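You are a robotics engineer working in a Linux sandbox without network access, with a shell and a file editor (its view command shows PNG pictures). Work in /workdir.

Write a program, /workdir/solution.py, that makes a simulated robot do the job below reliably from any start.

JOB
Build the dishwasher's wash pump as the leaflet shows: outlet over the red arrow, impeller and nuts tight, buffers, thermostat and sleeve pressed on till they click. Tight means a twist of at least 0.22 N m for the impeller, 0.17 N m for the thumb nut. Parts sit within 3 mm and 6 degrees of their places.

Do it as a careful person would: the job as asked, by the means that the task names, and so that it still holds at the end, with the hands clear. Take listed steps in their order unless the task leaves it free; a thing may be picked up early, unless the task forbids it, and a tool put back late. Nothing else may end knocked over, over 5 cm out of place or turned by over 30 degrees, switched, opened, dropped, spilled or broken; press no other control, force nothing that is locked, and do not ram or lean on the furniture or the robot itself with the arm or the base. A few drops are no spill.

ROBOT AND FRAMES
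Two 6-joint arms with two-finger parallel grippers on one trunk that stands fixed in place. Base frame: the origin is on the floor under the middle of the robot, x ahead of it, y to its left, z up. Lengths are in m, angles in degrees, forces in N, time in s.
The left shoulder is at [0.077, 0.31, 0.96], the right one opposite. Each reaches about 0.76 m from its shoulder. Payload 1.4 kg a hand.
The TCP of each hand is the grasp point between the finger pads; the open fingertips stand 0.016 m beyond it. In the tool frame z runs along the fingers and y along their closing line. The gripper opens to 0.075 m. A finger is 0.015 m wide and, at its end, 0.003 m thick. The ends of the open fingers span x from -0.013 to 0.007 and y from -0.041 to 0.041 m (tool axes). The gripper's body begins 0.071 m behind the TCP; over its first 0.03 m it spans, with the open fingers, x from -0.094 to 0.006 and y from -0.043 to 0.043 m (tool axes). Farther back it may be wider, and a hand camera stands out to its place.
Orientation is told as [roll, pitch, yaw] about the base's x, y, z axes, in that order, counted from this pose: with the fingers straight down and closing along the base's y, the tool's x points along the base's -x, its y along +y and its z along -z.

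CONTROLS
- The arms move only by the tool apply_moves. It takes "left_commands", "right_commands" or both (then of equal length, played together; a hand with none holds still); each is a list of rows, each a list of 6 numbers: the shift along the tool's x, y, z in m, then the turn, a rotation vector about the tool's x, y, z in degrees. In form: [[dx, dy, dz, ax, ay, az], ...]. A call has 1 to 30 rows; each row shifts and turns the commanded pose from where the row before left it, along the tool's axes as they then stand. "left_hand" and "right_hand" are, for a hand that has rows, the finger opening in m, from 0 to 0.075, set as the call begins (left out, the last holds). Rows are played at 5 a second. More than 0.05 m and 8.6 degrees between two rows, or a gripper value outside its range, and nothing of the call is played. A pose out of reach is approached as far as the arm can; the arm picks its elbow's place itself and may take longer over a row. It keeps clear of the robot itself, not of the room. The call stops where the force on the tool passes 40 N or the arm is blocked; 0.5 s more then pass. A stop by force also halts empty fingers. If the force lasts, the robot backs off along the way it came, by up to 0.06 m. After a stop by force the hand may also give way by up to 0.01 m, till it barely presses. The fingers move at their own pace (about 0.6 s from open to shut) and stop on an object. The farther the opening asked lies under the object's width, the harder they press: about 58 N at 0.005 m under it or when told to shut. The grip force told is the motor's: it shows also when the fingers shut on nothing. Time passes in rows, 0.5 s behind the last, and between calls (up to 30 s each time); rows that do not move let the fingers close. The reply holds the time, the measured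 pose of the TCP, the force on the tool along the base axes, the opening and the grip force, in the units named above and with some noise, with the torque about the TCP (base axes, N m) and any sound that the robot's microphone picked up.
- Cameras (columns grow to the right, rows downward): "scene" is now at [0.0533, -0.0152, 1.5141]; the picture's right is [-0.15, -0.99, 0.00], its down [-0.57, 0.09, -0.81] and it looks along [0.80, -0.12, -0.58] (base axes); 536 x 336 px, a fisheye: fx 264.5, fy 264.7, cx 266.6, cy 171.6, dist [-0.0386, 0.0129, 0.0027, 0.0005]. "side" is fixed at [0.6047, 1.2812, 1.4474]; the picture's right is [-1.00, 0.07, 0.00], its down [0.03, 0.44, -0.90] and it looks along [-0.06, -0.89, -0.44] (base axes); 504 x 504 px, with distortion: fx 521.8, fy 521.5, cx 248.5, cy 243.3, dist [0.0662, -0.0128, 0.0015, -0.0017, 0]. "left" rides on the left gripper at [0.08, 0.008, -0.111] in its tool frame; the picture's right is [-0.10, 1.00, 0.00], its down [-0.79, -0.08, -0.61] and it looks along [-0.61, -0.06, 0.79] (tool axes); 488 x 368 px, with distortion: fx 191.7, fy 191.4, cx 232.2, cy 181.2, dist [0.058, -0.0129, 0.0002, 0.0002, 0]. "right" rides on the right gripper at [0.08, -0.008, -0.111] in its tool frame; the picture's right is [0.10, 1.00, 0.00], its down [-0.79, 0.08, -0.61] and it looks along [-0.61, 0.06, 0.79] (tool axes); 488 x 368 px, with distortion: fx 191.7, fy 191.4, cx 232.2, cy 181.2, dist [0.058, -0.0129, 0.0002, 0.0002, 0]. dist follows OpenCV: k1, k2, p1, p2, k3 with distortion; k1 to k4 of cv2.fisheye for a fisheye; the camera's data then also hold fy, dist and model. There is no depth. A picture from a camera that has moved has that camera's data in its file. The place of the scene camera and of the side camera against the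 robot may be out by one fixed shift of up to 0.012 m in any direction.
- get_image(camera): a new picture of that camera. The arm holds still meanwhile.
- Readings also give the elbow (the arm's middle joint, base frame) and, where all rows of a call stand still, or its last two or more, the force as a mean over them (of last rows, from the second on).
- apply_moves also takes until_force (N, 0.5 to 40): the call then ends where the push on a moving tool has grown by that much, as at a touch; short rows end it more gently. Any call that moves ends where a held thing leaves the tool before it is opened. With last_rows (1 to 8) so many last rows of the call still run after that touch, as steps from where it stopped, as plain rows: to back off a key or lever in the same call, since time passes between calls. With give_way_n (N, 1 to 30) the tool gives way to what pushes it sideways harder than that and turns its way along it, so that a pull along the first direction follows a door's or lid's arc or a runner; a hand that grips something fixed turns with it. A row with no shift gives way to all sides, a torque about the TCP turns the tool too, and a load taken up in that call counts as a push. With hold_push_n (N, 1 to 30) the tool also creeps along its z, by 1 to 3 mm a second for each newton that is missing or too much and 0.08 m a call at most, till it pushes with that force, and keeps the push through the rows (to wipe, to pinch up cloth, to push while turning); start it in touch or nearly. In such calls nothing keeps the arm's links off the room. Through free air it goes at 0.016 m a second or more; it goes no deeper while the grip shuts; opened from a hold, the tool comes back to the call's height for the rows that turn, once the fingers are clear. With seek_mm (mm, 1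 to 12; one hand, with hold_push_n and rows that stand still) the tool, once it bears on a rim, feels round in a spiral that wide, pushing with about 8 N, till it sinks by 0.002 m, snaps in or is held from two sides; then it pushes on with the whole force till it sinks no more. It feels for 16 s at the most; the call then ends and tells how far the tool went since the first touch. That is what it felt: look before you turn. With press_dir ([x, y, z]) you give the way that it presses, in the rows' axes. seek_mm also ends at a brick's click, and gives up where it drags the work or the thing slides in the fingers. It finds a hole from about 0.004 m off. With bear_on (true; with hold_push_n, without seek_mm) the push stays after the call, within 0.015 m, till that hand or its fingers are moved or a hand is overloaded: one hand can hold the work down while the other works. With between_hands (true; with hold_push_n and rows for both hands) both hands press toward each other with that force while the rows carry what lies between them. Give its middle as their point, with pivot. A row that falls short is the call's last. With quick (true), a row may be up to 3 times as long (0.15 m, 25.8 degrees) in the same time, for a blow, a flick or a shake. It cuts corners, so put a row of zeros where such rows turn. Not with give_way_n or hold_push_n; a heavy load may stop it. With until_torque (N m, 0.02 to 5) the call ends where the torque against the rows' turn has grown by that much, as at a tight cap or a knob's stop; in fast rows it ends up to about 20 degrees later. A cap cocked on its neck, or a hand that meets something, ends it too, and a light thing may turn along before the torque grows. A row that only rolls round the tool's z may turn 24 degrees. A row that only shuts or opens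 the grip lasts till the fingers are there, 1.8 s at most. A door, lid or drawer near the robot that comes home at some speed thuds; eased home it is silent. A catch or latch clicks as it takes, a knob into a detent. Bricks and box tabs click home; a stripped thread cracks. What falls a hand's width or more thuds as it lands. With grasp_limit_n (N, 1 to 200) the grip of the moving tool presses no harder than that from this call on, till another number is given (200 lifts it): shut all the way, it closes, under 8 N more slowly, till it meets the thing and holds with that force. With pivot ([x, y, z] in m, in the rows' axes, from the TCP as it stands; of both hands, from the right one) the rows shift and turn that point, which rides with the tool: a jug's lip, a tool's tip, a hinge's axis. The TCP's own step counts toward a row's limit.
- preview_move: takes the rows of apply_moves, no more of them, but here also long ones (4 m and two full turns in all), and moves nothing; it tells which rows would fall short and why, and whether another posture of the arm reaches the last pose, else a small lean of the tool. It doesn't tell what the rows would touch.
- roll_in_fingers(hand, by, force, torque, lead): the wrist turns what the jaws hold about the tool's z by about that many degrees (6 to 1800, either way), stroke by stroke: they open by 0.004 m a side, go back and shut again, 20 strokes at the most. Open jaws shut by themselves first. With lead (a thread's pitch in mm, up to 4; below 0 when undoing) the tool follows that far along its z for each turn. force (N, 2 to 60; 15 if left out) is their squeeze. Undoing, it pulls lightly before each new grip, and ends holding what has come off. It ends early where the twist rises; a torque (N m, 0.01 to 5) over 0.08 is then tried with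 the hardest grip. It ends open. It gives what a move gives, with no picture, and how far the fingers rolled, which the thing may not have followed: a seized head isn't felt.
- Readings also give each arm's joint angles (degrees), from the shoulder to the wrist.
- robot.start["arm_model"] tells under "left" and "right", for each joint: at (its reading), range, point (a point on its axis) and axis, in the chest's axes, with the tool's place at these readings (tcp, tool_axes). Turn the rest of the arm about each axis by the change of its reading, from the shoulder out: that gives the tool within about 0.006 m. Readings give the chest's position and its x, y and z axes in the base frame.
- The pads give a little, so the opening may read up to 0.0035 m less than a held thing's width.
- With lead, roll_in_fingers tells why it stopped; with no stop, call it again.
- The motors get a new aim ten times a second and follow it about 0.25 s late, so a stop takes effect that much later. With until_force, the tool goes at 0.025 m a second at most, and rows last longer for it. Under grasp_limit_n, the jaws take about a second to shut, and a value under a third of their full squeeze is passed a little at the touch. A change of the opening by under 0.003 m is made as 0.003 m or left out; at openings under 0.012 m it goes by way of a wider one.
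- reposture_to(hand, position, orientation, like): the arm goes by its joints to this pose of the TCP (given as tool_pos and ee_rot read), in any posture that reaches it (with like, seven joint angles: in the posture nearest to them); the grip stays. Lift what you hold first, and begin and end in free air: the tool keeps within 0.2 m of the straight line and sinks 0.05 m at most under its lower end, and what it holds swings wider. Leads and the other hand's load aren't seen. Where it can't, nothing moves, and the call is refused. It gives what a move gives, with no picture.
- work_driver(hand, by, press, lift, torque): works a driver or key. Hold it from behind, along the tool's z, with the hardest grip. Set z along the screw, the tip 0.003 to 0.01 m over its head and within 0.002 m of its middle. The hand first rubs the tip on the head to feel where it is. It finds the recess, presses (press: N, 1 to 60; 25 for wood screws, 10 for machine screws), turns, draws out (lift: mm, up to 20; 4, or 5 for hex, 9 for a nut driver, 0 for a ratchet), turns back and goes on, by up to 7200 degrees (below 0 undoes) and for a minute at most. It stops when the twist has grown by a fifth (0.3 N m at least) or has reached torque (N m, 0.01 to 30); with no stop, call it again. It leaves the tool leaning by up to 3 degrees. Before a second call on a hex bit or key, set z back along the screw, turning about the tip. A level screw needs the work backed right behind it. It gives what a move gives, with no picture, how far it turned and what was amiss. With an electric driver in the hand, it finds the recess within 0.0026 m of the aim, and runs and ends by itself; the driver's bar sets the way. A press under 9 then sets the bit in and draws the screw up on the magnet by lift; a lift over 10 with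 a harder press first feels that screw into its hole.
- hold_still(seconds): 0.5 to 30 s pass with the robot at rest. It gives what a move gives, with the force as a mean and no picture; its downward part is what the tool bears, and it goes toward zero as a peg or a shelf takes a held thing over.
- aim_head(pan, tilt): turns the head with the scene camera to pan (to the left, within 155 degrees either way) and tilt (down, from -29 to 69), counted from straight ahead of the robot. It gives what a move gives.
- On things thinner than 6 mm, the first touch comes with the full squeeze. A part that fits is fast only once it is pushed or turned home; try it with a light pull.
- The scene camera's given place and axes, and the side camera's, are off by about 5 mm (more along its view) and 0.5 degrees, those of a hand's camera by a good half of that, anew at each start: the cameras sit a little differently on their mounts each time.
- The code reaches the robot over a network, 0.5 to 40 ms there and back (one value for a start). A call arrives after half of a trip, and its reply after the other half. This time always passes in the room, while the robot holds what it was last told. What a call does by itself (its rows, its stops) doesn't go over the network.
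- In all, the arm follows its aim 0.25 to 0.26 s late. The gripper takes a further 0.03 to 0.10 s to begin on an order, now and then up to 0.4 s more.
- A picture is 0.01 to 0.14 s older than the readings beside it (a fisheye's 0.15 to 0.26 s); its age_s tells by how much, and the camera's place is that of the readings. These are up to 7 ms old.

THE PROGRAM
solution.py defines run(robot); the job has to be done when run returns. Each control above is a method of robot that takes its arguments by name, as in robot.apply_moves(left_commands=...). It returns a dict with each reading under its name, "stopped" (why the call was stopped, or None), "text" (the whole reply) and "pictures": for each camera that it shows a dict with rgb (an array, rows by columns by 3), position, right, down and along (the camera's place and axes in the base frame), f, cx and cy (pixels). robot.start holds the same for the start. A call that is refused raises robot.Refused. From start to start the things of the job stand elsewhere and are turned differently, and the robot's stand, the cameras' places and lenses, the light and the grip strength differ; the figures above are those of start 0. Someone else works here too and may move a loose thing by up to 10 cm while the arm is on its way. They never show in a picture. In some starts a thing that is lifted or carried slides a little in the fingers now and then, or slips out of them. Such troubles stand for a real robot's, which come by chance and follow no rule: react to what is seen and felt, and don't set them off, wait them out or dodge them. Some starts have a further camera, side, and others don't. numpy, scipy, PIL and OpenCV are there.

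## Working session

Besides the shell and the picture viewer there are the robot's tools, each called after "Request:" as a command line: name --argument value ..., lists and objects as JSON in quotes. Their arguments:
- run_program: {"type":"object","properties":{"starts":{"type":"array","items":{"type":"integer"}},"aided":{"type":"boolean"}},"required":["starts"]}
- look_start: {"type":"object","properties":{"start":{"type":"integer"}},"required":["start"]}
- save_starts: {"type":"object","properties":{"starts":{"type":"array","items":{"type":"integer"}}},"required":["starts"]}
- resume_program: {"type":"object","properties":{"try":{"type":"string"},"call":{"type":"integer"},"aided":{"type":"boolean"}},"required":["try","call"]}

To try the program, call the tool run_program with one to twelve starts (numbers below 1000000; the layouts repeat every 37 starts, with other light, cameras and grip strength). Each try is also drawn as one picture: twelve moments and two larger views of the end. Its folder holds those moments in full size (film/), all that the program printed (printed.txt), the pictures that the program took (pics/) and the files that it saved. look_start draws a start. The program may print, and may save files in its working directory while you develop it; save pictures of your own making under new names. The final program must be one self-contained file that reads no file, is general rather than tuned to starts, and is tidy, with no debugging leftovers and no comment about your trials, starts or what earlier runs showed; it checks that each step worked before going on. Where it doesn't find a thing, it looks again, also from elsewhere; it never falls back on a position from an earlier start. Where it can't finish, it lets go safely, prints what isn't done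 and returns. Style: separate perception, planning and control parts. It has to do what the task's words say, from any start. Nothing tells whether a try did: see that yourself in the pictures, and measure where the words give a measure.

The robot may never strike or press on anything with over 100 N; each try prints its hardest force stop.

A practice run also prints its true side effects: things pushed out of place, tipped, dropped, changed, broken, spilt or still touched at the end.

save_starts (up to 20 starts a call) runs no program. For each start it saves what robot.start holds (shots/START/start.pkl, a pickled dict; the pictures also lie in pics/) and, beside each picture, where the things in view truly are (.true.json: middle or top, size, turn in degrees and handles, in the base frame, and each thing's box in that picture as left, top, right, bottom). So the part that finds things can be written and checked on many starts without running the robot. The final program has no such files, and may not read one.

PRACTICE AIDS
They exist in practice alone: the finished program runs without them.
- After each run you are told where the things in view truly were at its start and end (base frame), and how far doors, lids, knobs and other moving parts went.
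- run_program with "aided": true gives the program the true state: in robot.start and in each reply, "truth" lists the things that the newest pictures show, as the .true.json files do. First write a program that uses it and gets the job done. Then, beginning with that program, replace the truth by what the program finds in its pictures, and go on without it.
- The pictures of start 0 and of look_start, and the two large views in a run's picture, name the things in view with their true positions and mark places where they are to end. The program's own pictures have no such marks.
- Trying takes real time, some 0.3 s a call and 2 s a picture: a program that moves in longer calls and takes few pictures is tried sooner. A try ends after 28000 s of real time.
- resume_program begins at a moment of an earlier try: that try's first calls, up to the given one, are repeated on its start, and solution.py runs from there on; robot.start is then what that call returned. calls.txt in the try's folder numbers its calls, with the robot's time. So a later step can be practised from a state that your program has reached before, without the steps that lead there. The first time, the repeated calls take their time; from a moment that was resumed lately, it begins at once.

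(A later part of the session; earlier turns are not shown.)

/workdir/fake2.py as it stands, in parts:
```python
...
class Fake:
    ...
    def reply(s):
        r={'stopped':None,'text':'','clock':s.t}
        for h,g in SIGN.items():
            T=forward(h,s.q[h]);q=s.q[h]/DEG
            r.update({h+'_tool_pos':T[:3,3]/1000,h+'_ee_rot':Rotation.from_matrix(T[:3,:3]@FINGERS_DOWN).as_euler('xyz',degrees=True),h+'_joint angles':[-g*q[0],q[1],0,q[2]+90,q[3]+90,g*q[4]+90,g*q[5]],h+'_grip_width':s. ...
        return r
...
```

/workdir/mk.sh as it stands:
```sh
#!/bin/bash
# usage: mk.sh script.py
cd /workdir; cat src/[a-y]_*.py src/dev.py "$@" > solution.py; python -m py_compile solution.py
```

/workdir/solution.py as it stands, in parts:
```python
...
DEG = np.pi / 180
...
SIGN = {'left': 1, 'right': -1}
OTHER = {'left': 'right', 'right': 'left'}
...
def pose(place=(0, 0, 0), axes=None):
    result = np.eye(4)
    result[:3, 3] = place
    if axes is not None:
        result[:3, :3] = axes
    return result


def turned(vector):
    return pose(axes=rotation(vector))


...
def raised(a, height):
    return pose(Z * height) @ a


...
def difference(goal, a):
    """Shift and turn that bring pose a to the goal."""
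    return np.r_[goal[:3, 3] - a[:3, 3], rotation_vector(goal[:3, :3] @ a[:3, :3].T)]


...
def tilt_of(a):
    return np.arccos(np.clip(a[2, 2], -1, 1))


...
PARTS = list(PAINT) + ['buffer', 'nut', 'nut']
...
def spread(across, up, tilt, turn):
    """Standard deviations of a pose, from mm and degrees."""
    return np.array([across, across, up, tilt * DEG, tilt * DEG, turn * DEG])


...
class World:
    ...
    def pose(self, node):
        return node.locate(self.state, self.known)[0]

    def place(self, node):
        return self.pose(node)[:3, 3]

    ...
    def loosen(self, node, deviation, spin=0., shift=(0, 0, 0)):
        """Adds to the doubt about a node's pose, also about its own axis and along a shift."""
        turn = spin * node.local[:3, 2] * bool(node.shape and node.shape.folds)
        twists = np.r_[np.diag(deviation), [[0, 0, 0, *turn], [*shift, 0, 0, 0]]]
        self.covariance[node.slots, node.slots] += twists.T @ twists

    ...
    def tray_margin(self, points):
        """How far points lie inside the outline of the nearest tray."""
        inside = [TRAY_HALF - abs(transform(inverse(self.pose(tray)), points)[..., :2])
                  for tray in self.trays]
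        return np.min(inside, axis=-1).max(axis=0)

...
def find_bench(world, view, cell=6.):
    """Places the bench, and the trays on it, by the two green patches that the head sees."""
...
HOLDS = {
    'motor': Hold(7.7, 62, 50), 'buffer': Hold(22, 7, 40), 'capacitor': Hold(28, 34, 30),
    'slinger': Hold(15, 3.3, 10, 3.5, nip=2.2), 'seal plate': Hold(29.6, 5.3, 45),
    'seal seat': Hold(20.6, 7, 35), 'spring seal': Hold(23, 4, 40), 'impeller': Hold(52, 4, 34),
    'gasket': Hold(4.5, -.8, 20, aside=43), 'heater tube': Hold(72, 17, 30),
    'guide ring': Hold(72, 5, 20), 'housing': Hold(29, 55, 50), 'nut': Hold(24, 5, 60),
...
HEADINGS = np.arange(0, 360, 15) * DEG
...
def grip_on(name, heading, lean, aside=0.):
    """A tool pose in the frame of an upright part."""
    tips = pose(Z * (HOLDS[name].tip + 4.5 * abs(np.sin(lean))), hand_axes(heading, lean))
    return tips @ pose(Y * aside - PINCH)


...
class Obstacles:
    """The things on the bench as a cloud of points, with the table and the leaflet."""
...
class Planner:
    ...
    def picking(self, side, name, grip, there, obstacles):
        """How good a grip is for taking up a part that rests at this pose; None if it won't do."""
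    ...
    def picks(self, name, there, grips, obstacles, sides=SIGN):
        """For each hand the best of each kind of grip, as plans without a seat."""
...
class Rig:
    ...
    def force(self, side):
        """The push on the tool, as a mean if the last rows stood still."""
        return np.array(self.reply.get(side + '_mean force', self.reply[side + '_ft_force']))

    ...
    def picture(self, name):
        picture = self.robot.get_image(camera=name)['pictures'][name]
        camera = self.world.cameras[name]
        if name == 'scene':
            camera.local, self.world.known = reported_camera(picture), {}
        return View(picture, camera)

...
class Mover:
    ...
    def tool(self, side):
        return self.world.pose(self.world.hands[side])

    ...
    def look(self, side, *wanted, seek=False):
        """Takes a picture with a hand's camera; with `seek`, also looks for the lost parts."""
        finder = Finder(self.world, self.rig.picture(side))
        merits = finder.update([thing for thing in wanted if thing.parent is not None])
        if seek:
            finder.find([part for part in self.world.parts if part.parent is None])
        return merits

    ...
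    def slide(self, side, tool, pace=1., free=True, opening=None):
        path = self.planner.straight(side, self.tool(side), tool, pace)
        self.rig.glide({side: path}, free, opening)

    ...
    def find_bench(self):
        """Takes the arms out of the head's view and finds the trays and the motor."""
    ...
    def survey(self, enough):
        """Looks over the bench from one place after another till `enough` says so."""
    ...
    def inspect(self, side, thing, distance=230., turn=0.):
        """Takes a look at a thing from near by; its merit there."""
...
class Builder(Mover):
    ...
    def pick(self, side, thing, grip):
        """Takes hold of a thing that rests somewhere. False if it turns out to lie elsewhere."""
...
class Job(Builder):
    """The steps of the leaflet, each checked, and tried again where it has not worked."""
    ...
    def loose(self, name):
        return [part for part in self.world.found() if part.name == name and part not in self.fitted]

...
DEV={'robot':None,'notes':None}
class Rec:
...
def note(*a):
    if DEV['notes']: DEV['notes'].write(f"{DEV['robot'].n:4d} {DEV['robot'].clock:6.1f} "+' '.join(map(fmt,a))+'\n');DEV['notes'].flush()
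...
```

```bash
cd /workdir; for s in 21 22 5; do grep -v -E "creep|refit" runs/026_start$s/notes.txt | cut -c1-200 | tail -22; echo; done
```

```text
   6    6.8 motor 0.65
   8   12.5 look left {}
   9   12.5 look right {}
   9   12.5 turns thermostat [0.71 0.65] [ 0.01 -0.01]
   9   12.5 turns housing [-0.07 -0.2   0.29] [-0.02 -0.05  0.07]
   9   12.5 survey missing []
  11   28.4 look left {seal seat:0.71}
  13   30.9 look left {seal seat:0.67}
  13   30.9 seal seat [303.14 276.83 740.27] -2.00 0.21
  13   30.9 picks 85
  13   30.9 holds 28
  13   30.9 Traceback (most recent call last):
  File "solution.py", line 3200, in run
    best=max(((p[0]+h[0],p,h) for p in picks[:60] for h in holds[:150] if gap_between(p[2],h[2])>18),key=lambda b:b[0])
ValueError: max() iterable argument is empty

  13   30.9 END 46.15 21.16

   6    6.9 motor 0.61
   8   13.0 look left {}
   9   13.0 look right {}
   9   13.0 turns thermostat [0.66 0.43] [ 0.03 -0.03]
   9   13.0 turns housing [ 0.32 -0.03 -0.18] [ 0.06 -0.02 -0.05]
   9   13.0 survey missing ['sleeve']
  11   29.0 look right {nut:0.64}
  13   32.5 look right {nut:0.54}
  13   32.5 nut [ 353.1  -151.05  745.53] 2.65 13.54
  13   32.5 picks 131
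  13   32.5 holds 185
  13   32.5 Traceback (most recent call last):
  File "solution.py", line 3200, in run
    best=max(((p[0]+h[0],p,h) for p in picks[:60] for h in holds[:150] if gap_between(p[2],h[2])>18),key=lambda b:b[0])
ValueError: max() iterable argument is empty

  13   32.5 END 50.56 22.73

   9   13.0 turns housing [-0.04 -0.19  0.28] [-0.01 -0.05  0.06]
   9   13.0 survey missing ['buffer', 'slinger', 'buffer', 'nut']
  11   28.6 look left {}
  12   28.6 look right {}
  12   28.6 survey missing ['slinger', 'buffer', 'nut']
  14   32.6 look left {}
  15   32.6 look right {}
  15   32.6 survey missing ['slinger', 'buffer', 'nut']
  17   35.4 look left {}
  18   35.4 look right {}
  18   35.4 survey missing []
  20   38.2 look left {slinger:0.66}
  22   40.7 look left {slinger:0.67}
  22   40.7 slinger [366.35 366.15 746.11] -0.84 1.96
  22   40.7 picks 147
  22   40.7 holds 0
  22   40.7 Traceback (most recent call last):
  File "solution.py", line 3200, in run
    best=max(((p[0]+h[0],p,h) for p in picks[:60] for h in holds[:150] if gap_between(p[2],h[2])>18),key=lambda b:b[0])
ValueError: max() iterable argument is empty

  22   40.7 END 63.92 25.41
```

```bash
cd /workdir; for r in 019 020 021; do grep -v -E "creep|refit|look|turns|survey" runs/${r}_start22/notes.txt | cut -c1-170 | tail -24; echo; done; ls runs/022_start22/pics runs/021_start22/pics
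```

```text
  77   97.7 plan left 36.00
  79  102.0 lost nut 0.27
  88  110.0 at grip nut [ 2.31 -2.26  1.09] [0.86 0.08 1.22]
  89  111.1 gripped nut 23.80 58.40
  90  112.3 lifted 20.86 [ 2.1 -2.4 -6.4]
  91  113.2 hold [ 421.39 -271.82  761.36] 15.00
  94  119.8 hold 5 [-0.48 -0.82  8.35] [-1.41 -1.21  1.74]
  95  121.1 hold 12 [ 0.4  -1.27 16.34] [-2.48 -0.62  0.5 ]
  96  122.5 hold 20 [-0.26 -0.81 23.32] [-3.87 -1.08 -0.86]
  97  123.8 hold 28 [ 0.8  -0.45 30.42] [-7.81 -1.83 -6.09]
  98  125.1 pull 4 [-1.42  2.24 -4.61] [-0.65  3.7   6.54] [ 0.97 -0.16 -0.8 ] 23.90 [ 0.64 -0.3  32.38] [-7.81 -1.83 -6.01]
 100  126.1 cut None [('left hand out of reach, approached as far as the arm can', 'row 2 (row 2: the arm would meet the other arm; short by 0.004 m and 1.0 degrees)')]
 101  127.2 Traceback (most recent call last):
  File "solution.py", line 3183, in run
    job.push(side,raised(start,2),Z*f,PINCH);d=difference(job.tool(side),start)
    ~~~~~~~~^^^^^^^^^^^^^^^^^^^^^^^^^^^^^^^^
  File "solution.py", line 2227, in push
    self.rig.play({side: [(arm.aim + aim) / 2, aim, aim, aim]})
    ~~~~~~~~~~~~~^^^^^^^^^^^^^^^^^^^^^^^^^^^^^^^^^^^^^^^^^^^^^^
  File "solution.py", line 2044, in play
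    raise Crowded('a move fell short')
<run_path>.Crowded: a move fell short

 101  127.2 END 217.07 22.75

  34   49.8 dragged 58.71 61.25 16.30
  38   53.6 motor at [476.57  93.22 740.01] 3.15
  48   63.6 at grip motor [0.99 0.1  0.88] [ 0.19 -0.01 -1.18]
  49   65.0 gripped motor 7.60 51.70
  57   75.6 dragged 37.69 37.12 15.26
  61   79.1 motor at [447.97  84.18 740.  ] 6.65
  69   88.1 at grip motor [0.89 0.   0.16] [ 0.42 -0.48 -1.56]
  70   89.4 gripped motor 7.60 51.70
  78  100.0 dragged 44.27 44.04 15.21
  82  103.8 motor at [411.92  76.59 740.  ] 10.11
  82  103.8 motor now [411.92  76.59 740.  ]
  82  103.8 nut [ 354.52 -152.93  747.87] 0.75
  82  103.8 plan left 36.00
  92  114.8 at grip nut [0.12 0.01 0.37] [-0.21  0.5   0.38]
  93  115.9 gripped nut 23.90 58.20
  94  117.1 astray left [-0.15 -3.25 -0.88  1.88  0.35  0.09]
  96  118.7 lifted 13.78 [ 2.3 -1.5 -6.9]
  97  120.0 Traceback (most recent call last):
  File "solution.py", line 3178, in run
    note('hold',best[1][:3,3],tilt_of(-best[1])/DEG)
                ~~~~^^^
TypeError: 'NoneType' object is not subscriptable

  97  120.0 END 219.36 23.25

   6    6.8 motor 0.61
   9   11.9 plan right 8.00 [-0.96  0.27 -0.01]
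  17   30.1 at grip nut [ 0.76 -0.13  0.4 ] [-1.01  0.35  2.4 ]
  18   31.3 gripped nut 23.20 57.90
  19   33.0 twist [-4.76 -1.76 -2.67] [-0.09, -0.3, -0.41] [ 1.47 -3.97  4.42 -1.12  0.56 17.36] 23.80
  20   34.9 cut stopped in row 8 (right hand): the held thing left the tool; the commanded pose is now the measured one []
  21   35.6 Traceback (most recent call last):
  File "solution.py", line 3164, in run
    job.push(side,T,Z*4,PINCH);state(name)
    ~~~~~~~~^^^^^^^^^^^^^^^^^^
  File "solution.py", line 2227, in push
    self.rig.play({side: [(arm.aim + aim) / 2, aim, aim, aim]})
    ~~~~~~~~~~~~~^^^^^^^^^^^^^^^^^^^^^^^^^^^^^^^^^^^^^^^^^^^^^^
  File "solution.py", line 2045, in play
    raise (Slipped if 'left the tool' in reply['stopped'] else Trouble)(reply['stopped'])
<run_path>.Slipped: stopped in row 8 (right hand): the held thing left the tool; the commanded pose is now the measured one

  21   35.6 END 62.25 12.93

runs/021_start22/pics:
000_left.json
000_left.png
000_right.json
000_right.png
000_scene.json
000_scene.png
000_side.json
000_side.png
007_scene.json
007_scene.png
010_left.json
010_left.png
011_right.json
011_right.png
015_right.json
015_right.png
017_right.json
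017_right.png

runs/022_start22/pics:
000_left.json
000_left.png
000_right.json
000_right.png
000_scene.json
000_scene.png
000_side.json
000_side.png
007_scene.json
007_scene.png
010_left.json
010_left.png
011_right.json
011_right.png
015_right.json
015_right.png
017_right.json
017_right.png
030_right.json
030_right.png
037_right.json
037_right.png
045_right.json
045_right.png
052_right.json
052_right.png
054_right.json
054_right.png
```

```bash
cd /workdir; cat > x12.py <<'E'

def run(robot):
    robot=Rec(robot);job=Job(robot);w=DEV['world']=job.world;rig=job.rig;P=job.planner;s=int(os.getcwd().split('start')[-1])%37
    try:
        job.find_bench()
        name={5:'slinger',21:'seal seat',22:'nut'}[s]
        job.survey(lambda:len(job.loose(name))==PARTS.count(name))
        nut=min(job.loose(name),key=lambda t:abs(w.tray_margin(w.place(t))))
        side='left' if w.place(nut)[1]>0 else 'right';other=OTHER[side]
        job.inspect(side,nut,170.);job.inspect(side,nut,170.,40*DEG*SIGN[side])
        w.loosen(nut,spread(2,5,0,0));job.look(side,nut);job.inspect(side,nut,170.,-30*DEG*SIGN[side])
        note(nut.name,w.place(nut),w.tray_margin(w.place(nut)),tilt_of(nut.local)/DEG)
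        there=w.pose(nut);obst=Obstacles(w,[nut]);picks=[]
        if name=='slinger': HOLDS[name]=HOLDS[name]._replace(nip=0,squeeze=20)
        else: HOLDS[name]=HOLDS[name]._replace(squeeze=60,tip=4)
        for h,l in itertools.product(HEADINGS,np.array([0,8,15,22])*DEG):
            g=grip_on(name,h,l);sc=P.picking(side,name,g,there,obst)
            if sc is not None: picks.append((sc+10*abs((there@g)[0,1]),g))
        g=max(picks,key=lambda p:p[0])[1];note('grip',tilt_of(-g)/DEG,(there@g)[:3,1])
        note('pick',job.pick(side,nut,g))
        start=job.tool(side);foot=w.place(nut)
        def about(axis,a,h):
            p=foot+Z*6;return raised(pose(p)@turned(axis*a*DEG)@pose(-p)@start,h)
        def state(*tag): note(*tag,rig.force(side),rig.reply[side+'_torque'],difference(job.tool(side),start)/np.repeat([1,DEG],3),w.hands[side].opening,rig.reply.get('heard'))
        job.slide(side,about(Z,0,6),free=False);state('up');rig.picture(side)
        for h in (7,9,11,13):
            for a in (25,-25,25,-25):
                try: job.slide(side,about(Z,a,h),free=False)
                except Trouble as e: note('TROUBLE',e)
                state('twist',a,h)
            rig.picture(side)
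        job.slide(side,about(Z,0,25),free=False);state('up');rig.picture(side)
    except Exception: note(traceback.format_exc())
    note('END',time.time()-robot.t,time.process_time())
E
./mk.sh x12.py; wc -l solution.py
```

```text
3202 solution.py
```

Request:
run_program --starts '[21,5]'

```text
start 21: the program ran to its end; ended at 81 s after 49 calls; force stops 0; side effects: none; picture: runs/027_start21/film.png
truly, at the start (base frame, m): wash motor middle [0.47, -0.03, 0.804], turned -90.0 degrees; slinger ring middle [0.345, 0.35, 0.748], turned -90.0 degrees; seal plate middle [0.548, 0.315, 0.751], turned -90.0 degrees; seal seat middle [0.305, 0.275, 0.751], turned -46.0 degrees; spring seal middle [0.345, 0.248, 0.751], turned -90.0 degrees; housing gasket middle [0.558, 0.188, 0.754], turned -90.0 degrees; heater tube middle [0.423, 0.33, 0.758], turned -90.0 degrees; guide ring middle [0.438, 0.225, 0.754], turned -90.0 degrees; pump housing middle [0.548, -0.278, 0.781], turned -90.0 degrees; clamp ring middle [0.488, -0.405, 0.75], turned -90.0 degrees; motor capacitor middle [0.418, -0.232, 0.774], turned -90.0 degrees; impeller middle [0.358, 0.18, 0.752], turned -90.0 degrees; thumb nut middle [0.345, -0.25, 0.751], turned -90.0 degrees; thumb nut middle [0.319, -0.295, 0.751], turned 140.0 degrees; thumb nut middle [0.29, -0.366, 0.747], turned 165.0 degrees; thermostat middle [0.288, -0.436, 0.747], turned 30.0 degrees
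truly, at the end (base frame, m): wash motor middle [0.47, -0.03, 0.804], turned -90.0 degrees; slinger ring middle [0.339, 0.366, 0.749], turned -88.0 degrees; seal plate middle [0.544, 0.34, 0.751], turned -88.0 degrees; seal seat middle [0.303, 0.291, 0.751], turned -43.0 degrees; spring seal middle [0.344, 0.263, 0.751], turned -87.0 degrees; housing gasket middle [0.56, 0.215, 0.754], turned -87.0 degrees; heater tube middle [0.418, 0.349, 0.758], turned -87.0 degrees; guide ring middle [0.438, 0.245, 0.754], turned -87.0 degrees; pump housing middle [0.548, -0.278, 0.781], turned -90.0 degrees; clamp ring middle [0.488, -0.405, 0.75], turned -90.0 degrees; motor capacitor middle [0.418, -0.232, 0.774], turned -90.0 degrees; impeller middle [0.36, 0.196, 0.753], turned -87.0 degrees; thumb nut middle [0.345, -0.25, 0.751], turned -90.0 degrees; thumb nut middle [0.319, -0.295, 0.751], turned 140.0 degrees; thumb nut middle [0.29, -0.366, 0.747], turned 165.0 degrees; thermostat middle [0.288, -0.436, 0.747], turned 30.0 degrees

start 5: the program ran to its end; ended at 95 s after 63 calls; force stops 0; side effects: none; picture: runs/027_start5/film.png
truly, at the start (base frame, m): wash motor middle [0.52, 0.02, 0.804], turned -90.0 degrees; slinger ring middle [0.355, 0.364, 0.749], turned 0.0 degrees; seal plate middle [0.598, 0.365, 0.751], turned -90.0 degrees; seal seat middle [0.395, 0.35, 0.75], turned -90.0 degrees; spring seal middle [0.395, 0.298, 0.751], turned -90.0 degrees; housing gasket middle [0.608, 0.238, 0.754], turned -90.0 degrees; heater tube middle [0.473, 0.38, 0.758], turned -90.0 degrees; guide ring middle [0.488, 0.275, 0.754], turned -90.0 degrees; pump housing middle [0.598, -0.228, 0.781], turned -90.0 degrees; clamp ring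 middle [0.538, -0.355, 0.75], turned -90.0 degrees; motor capacitor middle [0.468, -0.182, 0.774], turned -90.0 degrees; impeller middle [0.408, 0.23, 0.753], turned -90.0 degrees; thumb nut middle [0.395, -0.2, 0.751], turned -90.0 degrees; thumb nut middle [0.34, -0.22, 0.747], turned -84.0 degrees; thumb nut middle [0.395, -0.32, 0.751], turned -90.0 degrees; thermostat middle [0.443, -0.242, 0.751], turned -37.0 degrees
truly, at the end (base frame, m): wash motor middle [0.52, 0.02, 0.804], turned -90.0 degrees; slinger ring middle [0.35, 0.358, 0.749], turned 1.0 degrees; seal plate middle [0.593, 0.363, 0.751], turned -89.0 degrees; seal seat middle [0.391, 0.346, 0.75], turned -89.0 degrees; spring seal middle [0.392, 0.294, 0.751], turned -89.0 degrees; housing gasket middle [0.605, 0.236, 0.754], turned -89.0 degrees; heater tube middle [0.468, 0.377, 0.758], turned -89.0 degrees; guide ring middle [0.485, 0.272, 0.754], turned -89.0 degrees; pump housing middle [0.598, -0.228, 0.781], turned -90.0 degrees; clamp ring middle [0.538, -0.355, 0.75], turned -90.0 degrees; motor capacitor middle [0.468, -0.182, 0.774], turned -90.0 degrees; impeller middle [0.406, 0.226, 0.753], turned -89.0 degrees; thumb nut middle [0.395, -0.2, 0.751], turned -90.0 degrees; thumb nut middle [0.34, -0.22, 0.747], turned -84.0 degrees; thumb nut middle [0.395, -0.32, 0.751], turned -90.0 degrees; thermostat middle [0.443, -0.242, 0.751], turned -37.0 degrees
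```

```bash
cd /workdir; for s in 21 5; do grep -v -E "creep|refit" runs/027_start$s/notes.txt | cut -c1-200 | tail -32; echo; done
```

```text
  11   25.7 look left {seal seat:0.65}
  13   28.2 look left {seal seat:0.71}
  14   28.2 look left {seal seat:0.70}
  16   31.9 look left {seal seat:0.53}
  16   31.9 seal seat [304.05 275.83 744.08] -1.06 0.23
  16   31.9 grip 15.00 [ 1. -0. -0.]
  18   35.6 look left {seal seat:0.61}
  20   37.1 look left {seal seat:0.50}
  23   39.9 at grip seal seat [0.17 0.62 0.7 ] [0.52 0.54 1.72] [0.  0.5 1.9]
  24   41.1 gripped seal seat 19.60 53.80
  24   41.1 pick True
  25   41.8 up [ 0.3 -1.7 -5.2] [0.04, 0.19, 0.0] [-0.52  0.52  4.   -0.08  0.12  0.01] 19.60 None
  27   43.6 twist 25 7 [ 5.   0.1 -5.4] [0.1, 0.14, -0.27] [-2.72 -0.21  4.14 -0.21  0.24 23.27] 18.40 None
  28   46.0 twist -25 7 [-2.2  1.  -2.3] [-0.02, -0.01, -0.01] [ -3.5    4.51   3.57   0.71   1.26 -23.87] 19.20 None
  29   48.3 twist 25 7 [ 2.3 -0.4 -3.9] [-0.08, 0.16, -0.44] [-3.2  -2.73  4.52 -0.66  0.49 22.13] 19.20 None
  30   50.7 twist -25 7 [-1.5  0.3 -2.2] [-0.01, -0.02, 0.57] [ -5.6    4.4    3.31   0.71   1.92 -21.41] 18.40 None
  32   53.1 twist 25 9 [ 1.9 -0.5 -4.5] [-0.1, 0.17, -0.48] [-2.11 -4.83  6.35 -0.67  0.56 21.64] 18.40 None
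  33   55.4 twist -25 9 [ 0.1  0.9 -4.5] [-0.08, 0.03, 0.64] [ -6.82   5.83   4.98   0.85   2.24 -21.28] 18.40 None
  34   57.8 twist 25 9 [-0.1 -0.6 -4.4] [-0.17, 0.2, -0.46] [-5.35 -3.22  5.7  -0.55  0.65 22.11] 18.40 None
  35   60.1 twist -25 9 [-2.8  0.4 -1.8] [0.03, -0.01, 0.54] [ -9.27   5.36   5.39   0.89   2.26 -21.33] 18.40 None
  37   62.6 twist 25 11 [ 0.9 -1.1 -5.1] [-0.1, 0.16, -0.36] [-3.37 -3.55  7.81 -0.5   0.61 22.03] 18.40 None
  38   65.0 twist -25 11 [-2.7  0.3 -3.6] [0.03, 0.09, 0.49] [ -5.82   5.3    6.49   0.82   1.87 -21.6 ] 18.40 None
  39   66.6 cut stopped in row 6 (left hand): the held thing left the tool; the commanded pose is now the measured one []
  40   67.3 TROUBLE stopped in row 6 (left hand): the held thing left the tool; the commanded pose is now the measured one
  40   67.3 twist 25 11 [0.  0.9 0. ] [0.01, -0.02, -0.01] [-0.37  2.46 10.15  0.62  0.27 10.43] 0.00 None
  41   69.3 twist -25 11 [-2.6 -0.3 -1. ] [-0.02, -0.08, -0.01] [  0.1   -0.71  10.34   0.03   0.13 -24.94] 0.00 None
  43   71.7 twist 25 13 [ 0.5  0.8 -0.7] [-0.04, 0.02, -0.06] [-0.7  -1.64 12.96 -0.03 -0.12 24.39] 0.00 None
  44   74.0 twist -25 13 [-1.9 -1.   0.2] [0.0, -0.01, 0.0] [  0.1   -0.42  11.19   0.13   0.37 -25.07] 0.00 None
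  45   76.4 twist 25 13 [ 0.4  1.4 -0.8] [-0.04, 0.03, -0.02] [-1.13 -0.67 13.07 -0.    0.13 24.83] 0.00 None
  46   78.7 twist -25 13 [-2.5 -0.3 -0.4] [0.0, -0.01, 0.03] [  0.09  -0.39  12.6    0.14   0.19 -25.14] 0.00 None
  48   80.5 up [ 0.5 -0.1 -0.2] [0.07, -0.01, 0.01] [ 0.42 -0.02 25.19 -0.27  0.06 -0.48] 0.00 None
  49   80.5 END 187.96 18.12

  20   35.9 look left {slinger:0.72}
  22   38.4 look left {slinger:0.72}
  23   38.4 look left {slinger:0.71}
  25   42.0 look left {slinger:0.70}
  25   42.0 slinger [366.11 363.35 745.  ] -0.99 2.24
  25   42.0 grip 15.00 [-1.    0.   -0.04]
  27   47.0 look left {slinger:0.59}
  29   48.3 look left {slinger:0.61}
  37   55.3 at grip slinger [-0.69 -1.26 -1.79] [-0.86  0.54 -3.07] [-1.7  2.6  4.8]
  38   56.8 gripped slinger 15.00 16.20
  38   56.8 pick True
  39   57.5 up [ 1.   1.5 -5.1] [0.1, 0.05, 0.02] [-1.08 -1.56  2.01 -0.1   0.18  0.26] 15.00 None
  41   59.3 twist 25 7 [-1.2  0.3 -3.2] [0.04, -0.04, -0.23] [-2.76 -2.73  4.35 -0.43  0.72 23.76] 14.30 None
  42   61.8 twist -25 7 [-0.4 -0.8  1.9] [0.03, 0.07, 0.12] [ -2.22   1.66   3.16   0.65   0.17 -23.52] 11.60 None
  43   63.0 cut stopped in row 2 (left hand): the held thing left the tool; the commanded pose is now the measured one []
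  44   63.7 TROUBLE stopped in row 2 (left hand): the held thing left the tool; the commanded pose is now the measured one
  44   63.7 twist 25 7 [-1.4 -0.5  0.5] [0.0, 0.0, -0.04] [  0.99   2.51   4.75   0.92  -0.54 -18.05] 0.00 None
  45   64.8 twist -25 7 [-1.  -1.7 -2. ] [0.06, -0.05, 0.03] [  1.14   2.01   7.35   0.31  -0.41 -24.73] 0.00 None
  47   67.2 twist 25 9 [-3.   0.7  0.5] [-0.01, -0.05, -0.03] [ 2.43  1.82  9.75 -0.35 -0.34 25.35] 0.00 None
  48   69.5 twist -25 9 [ 2.4 -0.7 -0.5] [0.05, 0.05, 0.02] [ -1.65  -1.28   8.46   0.     0.07 -24.71] 0.00 None
  49   71.8 twist 25 9 [-1.9 -0.1  0.3] [0.02, -0.02, -0.02] [ 2.06  2.04 10.35 -0.41 -0.65 25.34] 0.00 None
  50   74.1 twist -25 9 [ 3.3  0.  -0.9] [0.01, 0.05, 0.06] [ -3.66  -0.94   8.47   0.18   0.07 -25.2 ] 0.00 None
  52   76.5 twist 25 11 [-2.   0.3  0.6] [-0.01, 0.02, -0.03] [ 2.12  1.47 12.16 -0.28 -0.73 25.24] 0.00 None
  53   78.8 twist -25 11 [ 1.9  0.8 -0.3] [0.02, 0.07, 0.0] [ -1.97  -0.88  10.07   0.14   0.31 -25.21] 0.00 None
  54   81.1 twist 25 11 [-2.6  1.3 -0.4] [-0.01, -0.03, -0.04] [ 2.06  1.6  11.85 -0.37 -0.51 25.51] 0.00 None
  55   83.4 twist -25 11 [ 1.4 -0.1 -0.2] [0.05, 0.05, 0.05] [ -3.03  -0.58  10.34  -0.14   0.24 -25.03] 0.00 None
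  57   85.8 twist 25 13 [-2.2  0.  -1. ] [-0.02, -0.01, -0.03] [ 2.63  1.47 14.83 -0.45 -0.27 25.31] 0.00 None
  58   88.2 twist -25 13 [ 2.4 -0.3  0.3] [-0.02, 0.06, 0.04] [ -1.6   -1.41  11.96  -0.03   0.11 -25.15] 0.00 None
  59   90.5 twist 25 13 [-1.9  0.6 -0.4] [0.03, -0.02, -0.07] [ 2.25  0.88 14.39 -0.45 -0.35 25.54] 0.00 None
  60   92.8 twist -25 13 [ 0.8 -0.4 -0.1] [0.05, 0.02, 0.06] [ -2.3   -1.49  12.46  -0.17   0.21 -25.02] 0.00 None
  62   94.6 up [ 0.2  0.3 -1.7] [0.01, -0.04, -0.07] [ 2.42  2.28 26.14 -0.31 -0.79  0.32] 0.00 None
  63   94.6 END 139.30 22.40
```

```bash
cd /workdir; for d in runs/024_start*; do echo $d; awk '/STEP 15/{f=1} /STEP 17/{f=0} f' $d/notes.txt | grep -E "STEP|turn |tighten|TROUBLE" | awk '{ if ($3=="STEP") printf "\n  STEP %s:", $4; else if ($3=="TROUBLE") printf " TROUBLE"; else printf " %d(%s)", $4, $10 }' | tr -d ']'; echo; done
```

```text
runs/024_start100

runs/024_start101

  STEP 15: 15(0.23) 30(0.5) 45(0.26) 60(0.54) 75(0.28) 90(0.44) 100(0.38)
  STEP 16: 15(0.17) 27(0.59) 40(0.31) 52(0.35) 65(0.45)
runs/024_start102

  STEP 15: 14(0.42) 28(0.33)
  STEP 16: 15(0.48) 27(0.26) 40(0.55) 52(0.3) 65(0.53) 77(0.44)
runs/024_start104

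  STEP 15: 13(0.2) 26(0.57) 40(0.2) 53(0.58) 66(0.27) 80(0.49) 94(0.22) 108(0.5) 122(0.17) 136(0.5) 150(0.19) 165(0.52) 179(0.15) 193(0.57) 207(0.2) 221(0.52) 235(0.28) 250(0.51)
  STEP 16: 15(0.06) 27(0.06) 90(0.0) 270(0.01) 450(0.04) 540(0.04) 630(0.04) 810(0.08) 900(0.47) 915(0.42)
runs/024_start106

  STEP 15: 15(0.22) 30(0.38) 45(0.22) 60(0.44) 75(0.19) 90(0.46) 100(0.21) 110(0.35) 120(0.41)
  STEP 16: 15(0.25) 27(0.46) 40(0.31) 52(0.33) 65(0.43)
runs/024_start108

  STEP 15: 13(0.63) 26(0.22) 40(0.57) 53(0.32) 66(0.37) 80(0.29) 94(0.25) 108(0.5) 123(0.35)
  STEP 16: 15(0.22) 27(0.27) 40(0.32) 52(0.39) 65(0.42)
runs/024_start87

runs/024_start91

  STEP 15: 15(0.4) 27(0.4)
  STEP 16: 15(0.22) 27(0.19) 40(0.29) 52(0.48) 65(0.51)
runs/024_start92

  STEP 15: 15(0.25) 27(0.52) 40(0.31) 52(0.45) 65(0.43)
  STEP 16: 15(0.48) 27(0.42)
runs/024_start93

runs/024_start98

  STEP 15: 14(0.28) 28(0.45) 42(0.22) 57(0.45) 71(0.34)
  STEP 16: 15(0.3) 27(0.26) 40(0.49) 52(0.14) 65(0.57) 77(0.26) 90(0.43) 105(0.3) 118(0.41) 132(0.39)
runs/024_start99

  STEP 15: 14(0.46) 28(0.14) 43(0.48) 57(0.14) 72(0.52) 86(0.17) 101(0.52) 115(0.18) 130(0.57) 145(0.2) 160(0.56) 175(0.16) 190(0.54) 205(0.24) 220(0.54) 235(0.25) 250(0.56)
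  STEP 16: 15(0.46) 27(0.42)
```

```bash
cd /workdir; cat g.sh mk.sh; sed -n 1,30p src/a_geometry.py; grep -n "class Trouble" -A16 src/*.py
```

```text
#!/bin/bash
# g.sh run [extra pattern]
grep -E "STEP|TROUBLE|FAILED|RESULT|Error|File|END|poke|SOUND|cut|lost${2:+|$2}" /workdir/runs/$1/notes.txt | cut -c1-${W:-140}
#!/bin/bash
# usage: mk.sh script.py
cd /workdir; cat src/[a-y]_*.py src/dev.py "$@" > solution.py; python -m py_compile solution.py
"""Assembles the dishwasher's wash pump with two arms.

Lengths are in mm and angles in radians, except where a name or a comment says degrees.
Poses are 4 x 4 matrices; a twist is (shift of the origin, turn).

Parts of the file: geometry, models, perception, planning, control, skills, the job.
"""
import contextlib
import itertools
from collections import namedtuple

import cv2
import numpy as np
from scipy.spatial import ConvexHull, cKDTree
from scipy.spatial.transform import Rotation

# =============================================================================================
# Geometry and kinematics
# =============================================================================================

DEG = np.pi / 180
X, Y, Z = np.eye(3)
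SIGN = {'left': 1, 'right': -1}
OTHER = {'left': 'right', 'right': 'left'}
FINGERS_DOWN = np.diag([-1., 1., -1.])
JOINT_AXES = (Z, Y, Y, Y, X, Z)
LINKS = np.array([(20, 0, 0), (0, 0, 264), (245, 0, 60), (0, 0, -74), (0, 0, 0), (-44, 0, -166.3)])
JOINT_LOW = np.array([-130, -85, -60, -176, -86, -116]) * DEG
JOINT_HIGH = np.array([130, 100, 84, -3, 86, 116]) * DEG
JOINT_ENDS = np.array([[-147, -87.4, -87.4, -177.4, -87.4, -117.4],
src/a_geometry.py:36:class Trouble(Exception):
src/a_geometry.py-37-    """A step did not work out."""
src/a_geometry.py-38-
src/a_geometry.py-39-
src/a_geometry.py-40-class Crowded(Trouble):
src/a_geometry.py-41-    """The robot found no room for a move."""
src/a_geometry.py-42-
src/a_geometry.py-43-
src/a_geometry.py-44-class Slipped(Trouble):
src/a_geometry.py-45-    """A held thing has left the fingers, or seems to have."""
src/a_geometry.py-46-
src/a_geometry.py-47-
src/a_geometry.py-48-class Lost(Trouble):
src/a_geometry.py-49-    """A thing is nowhere in sight."""
src/a_geometry.py-50-
src/a_geometry.py-51-
src/a_geometry.py-52-def norm(vectors):
```

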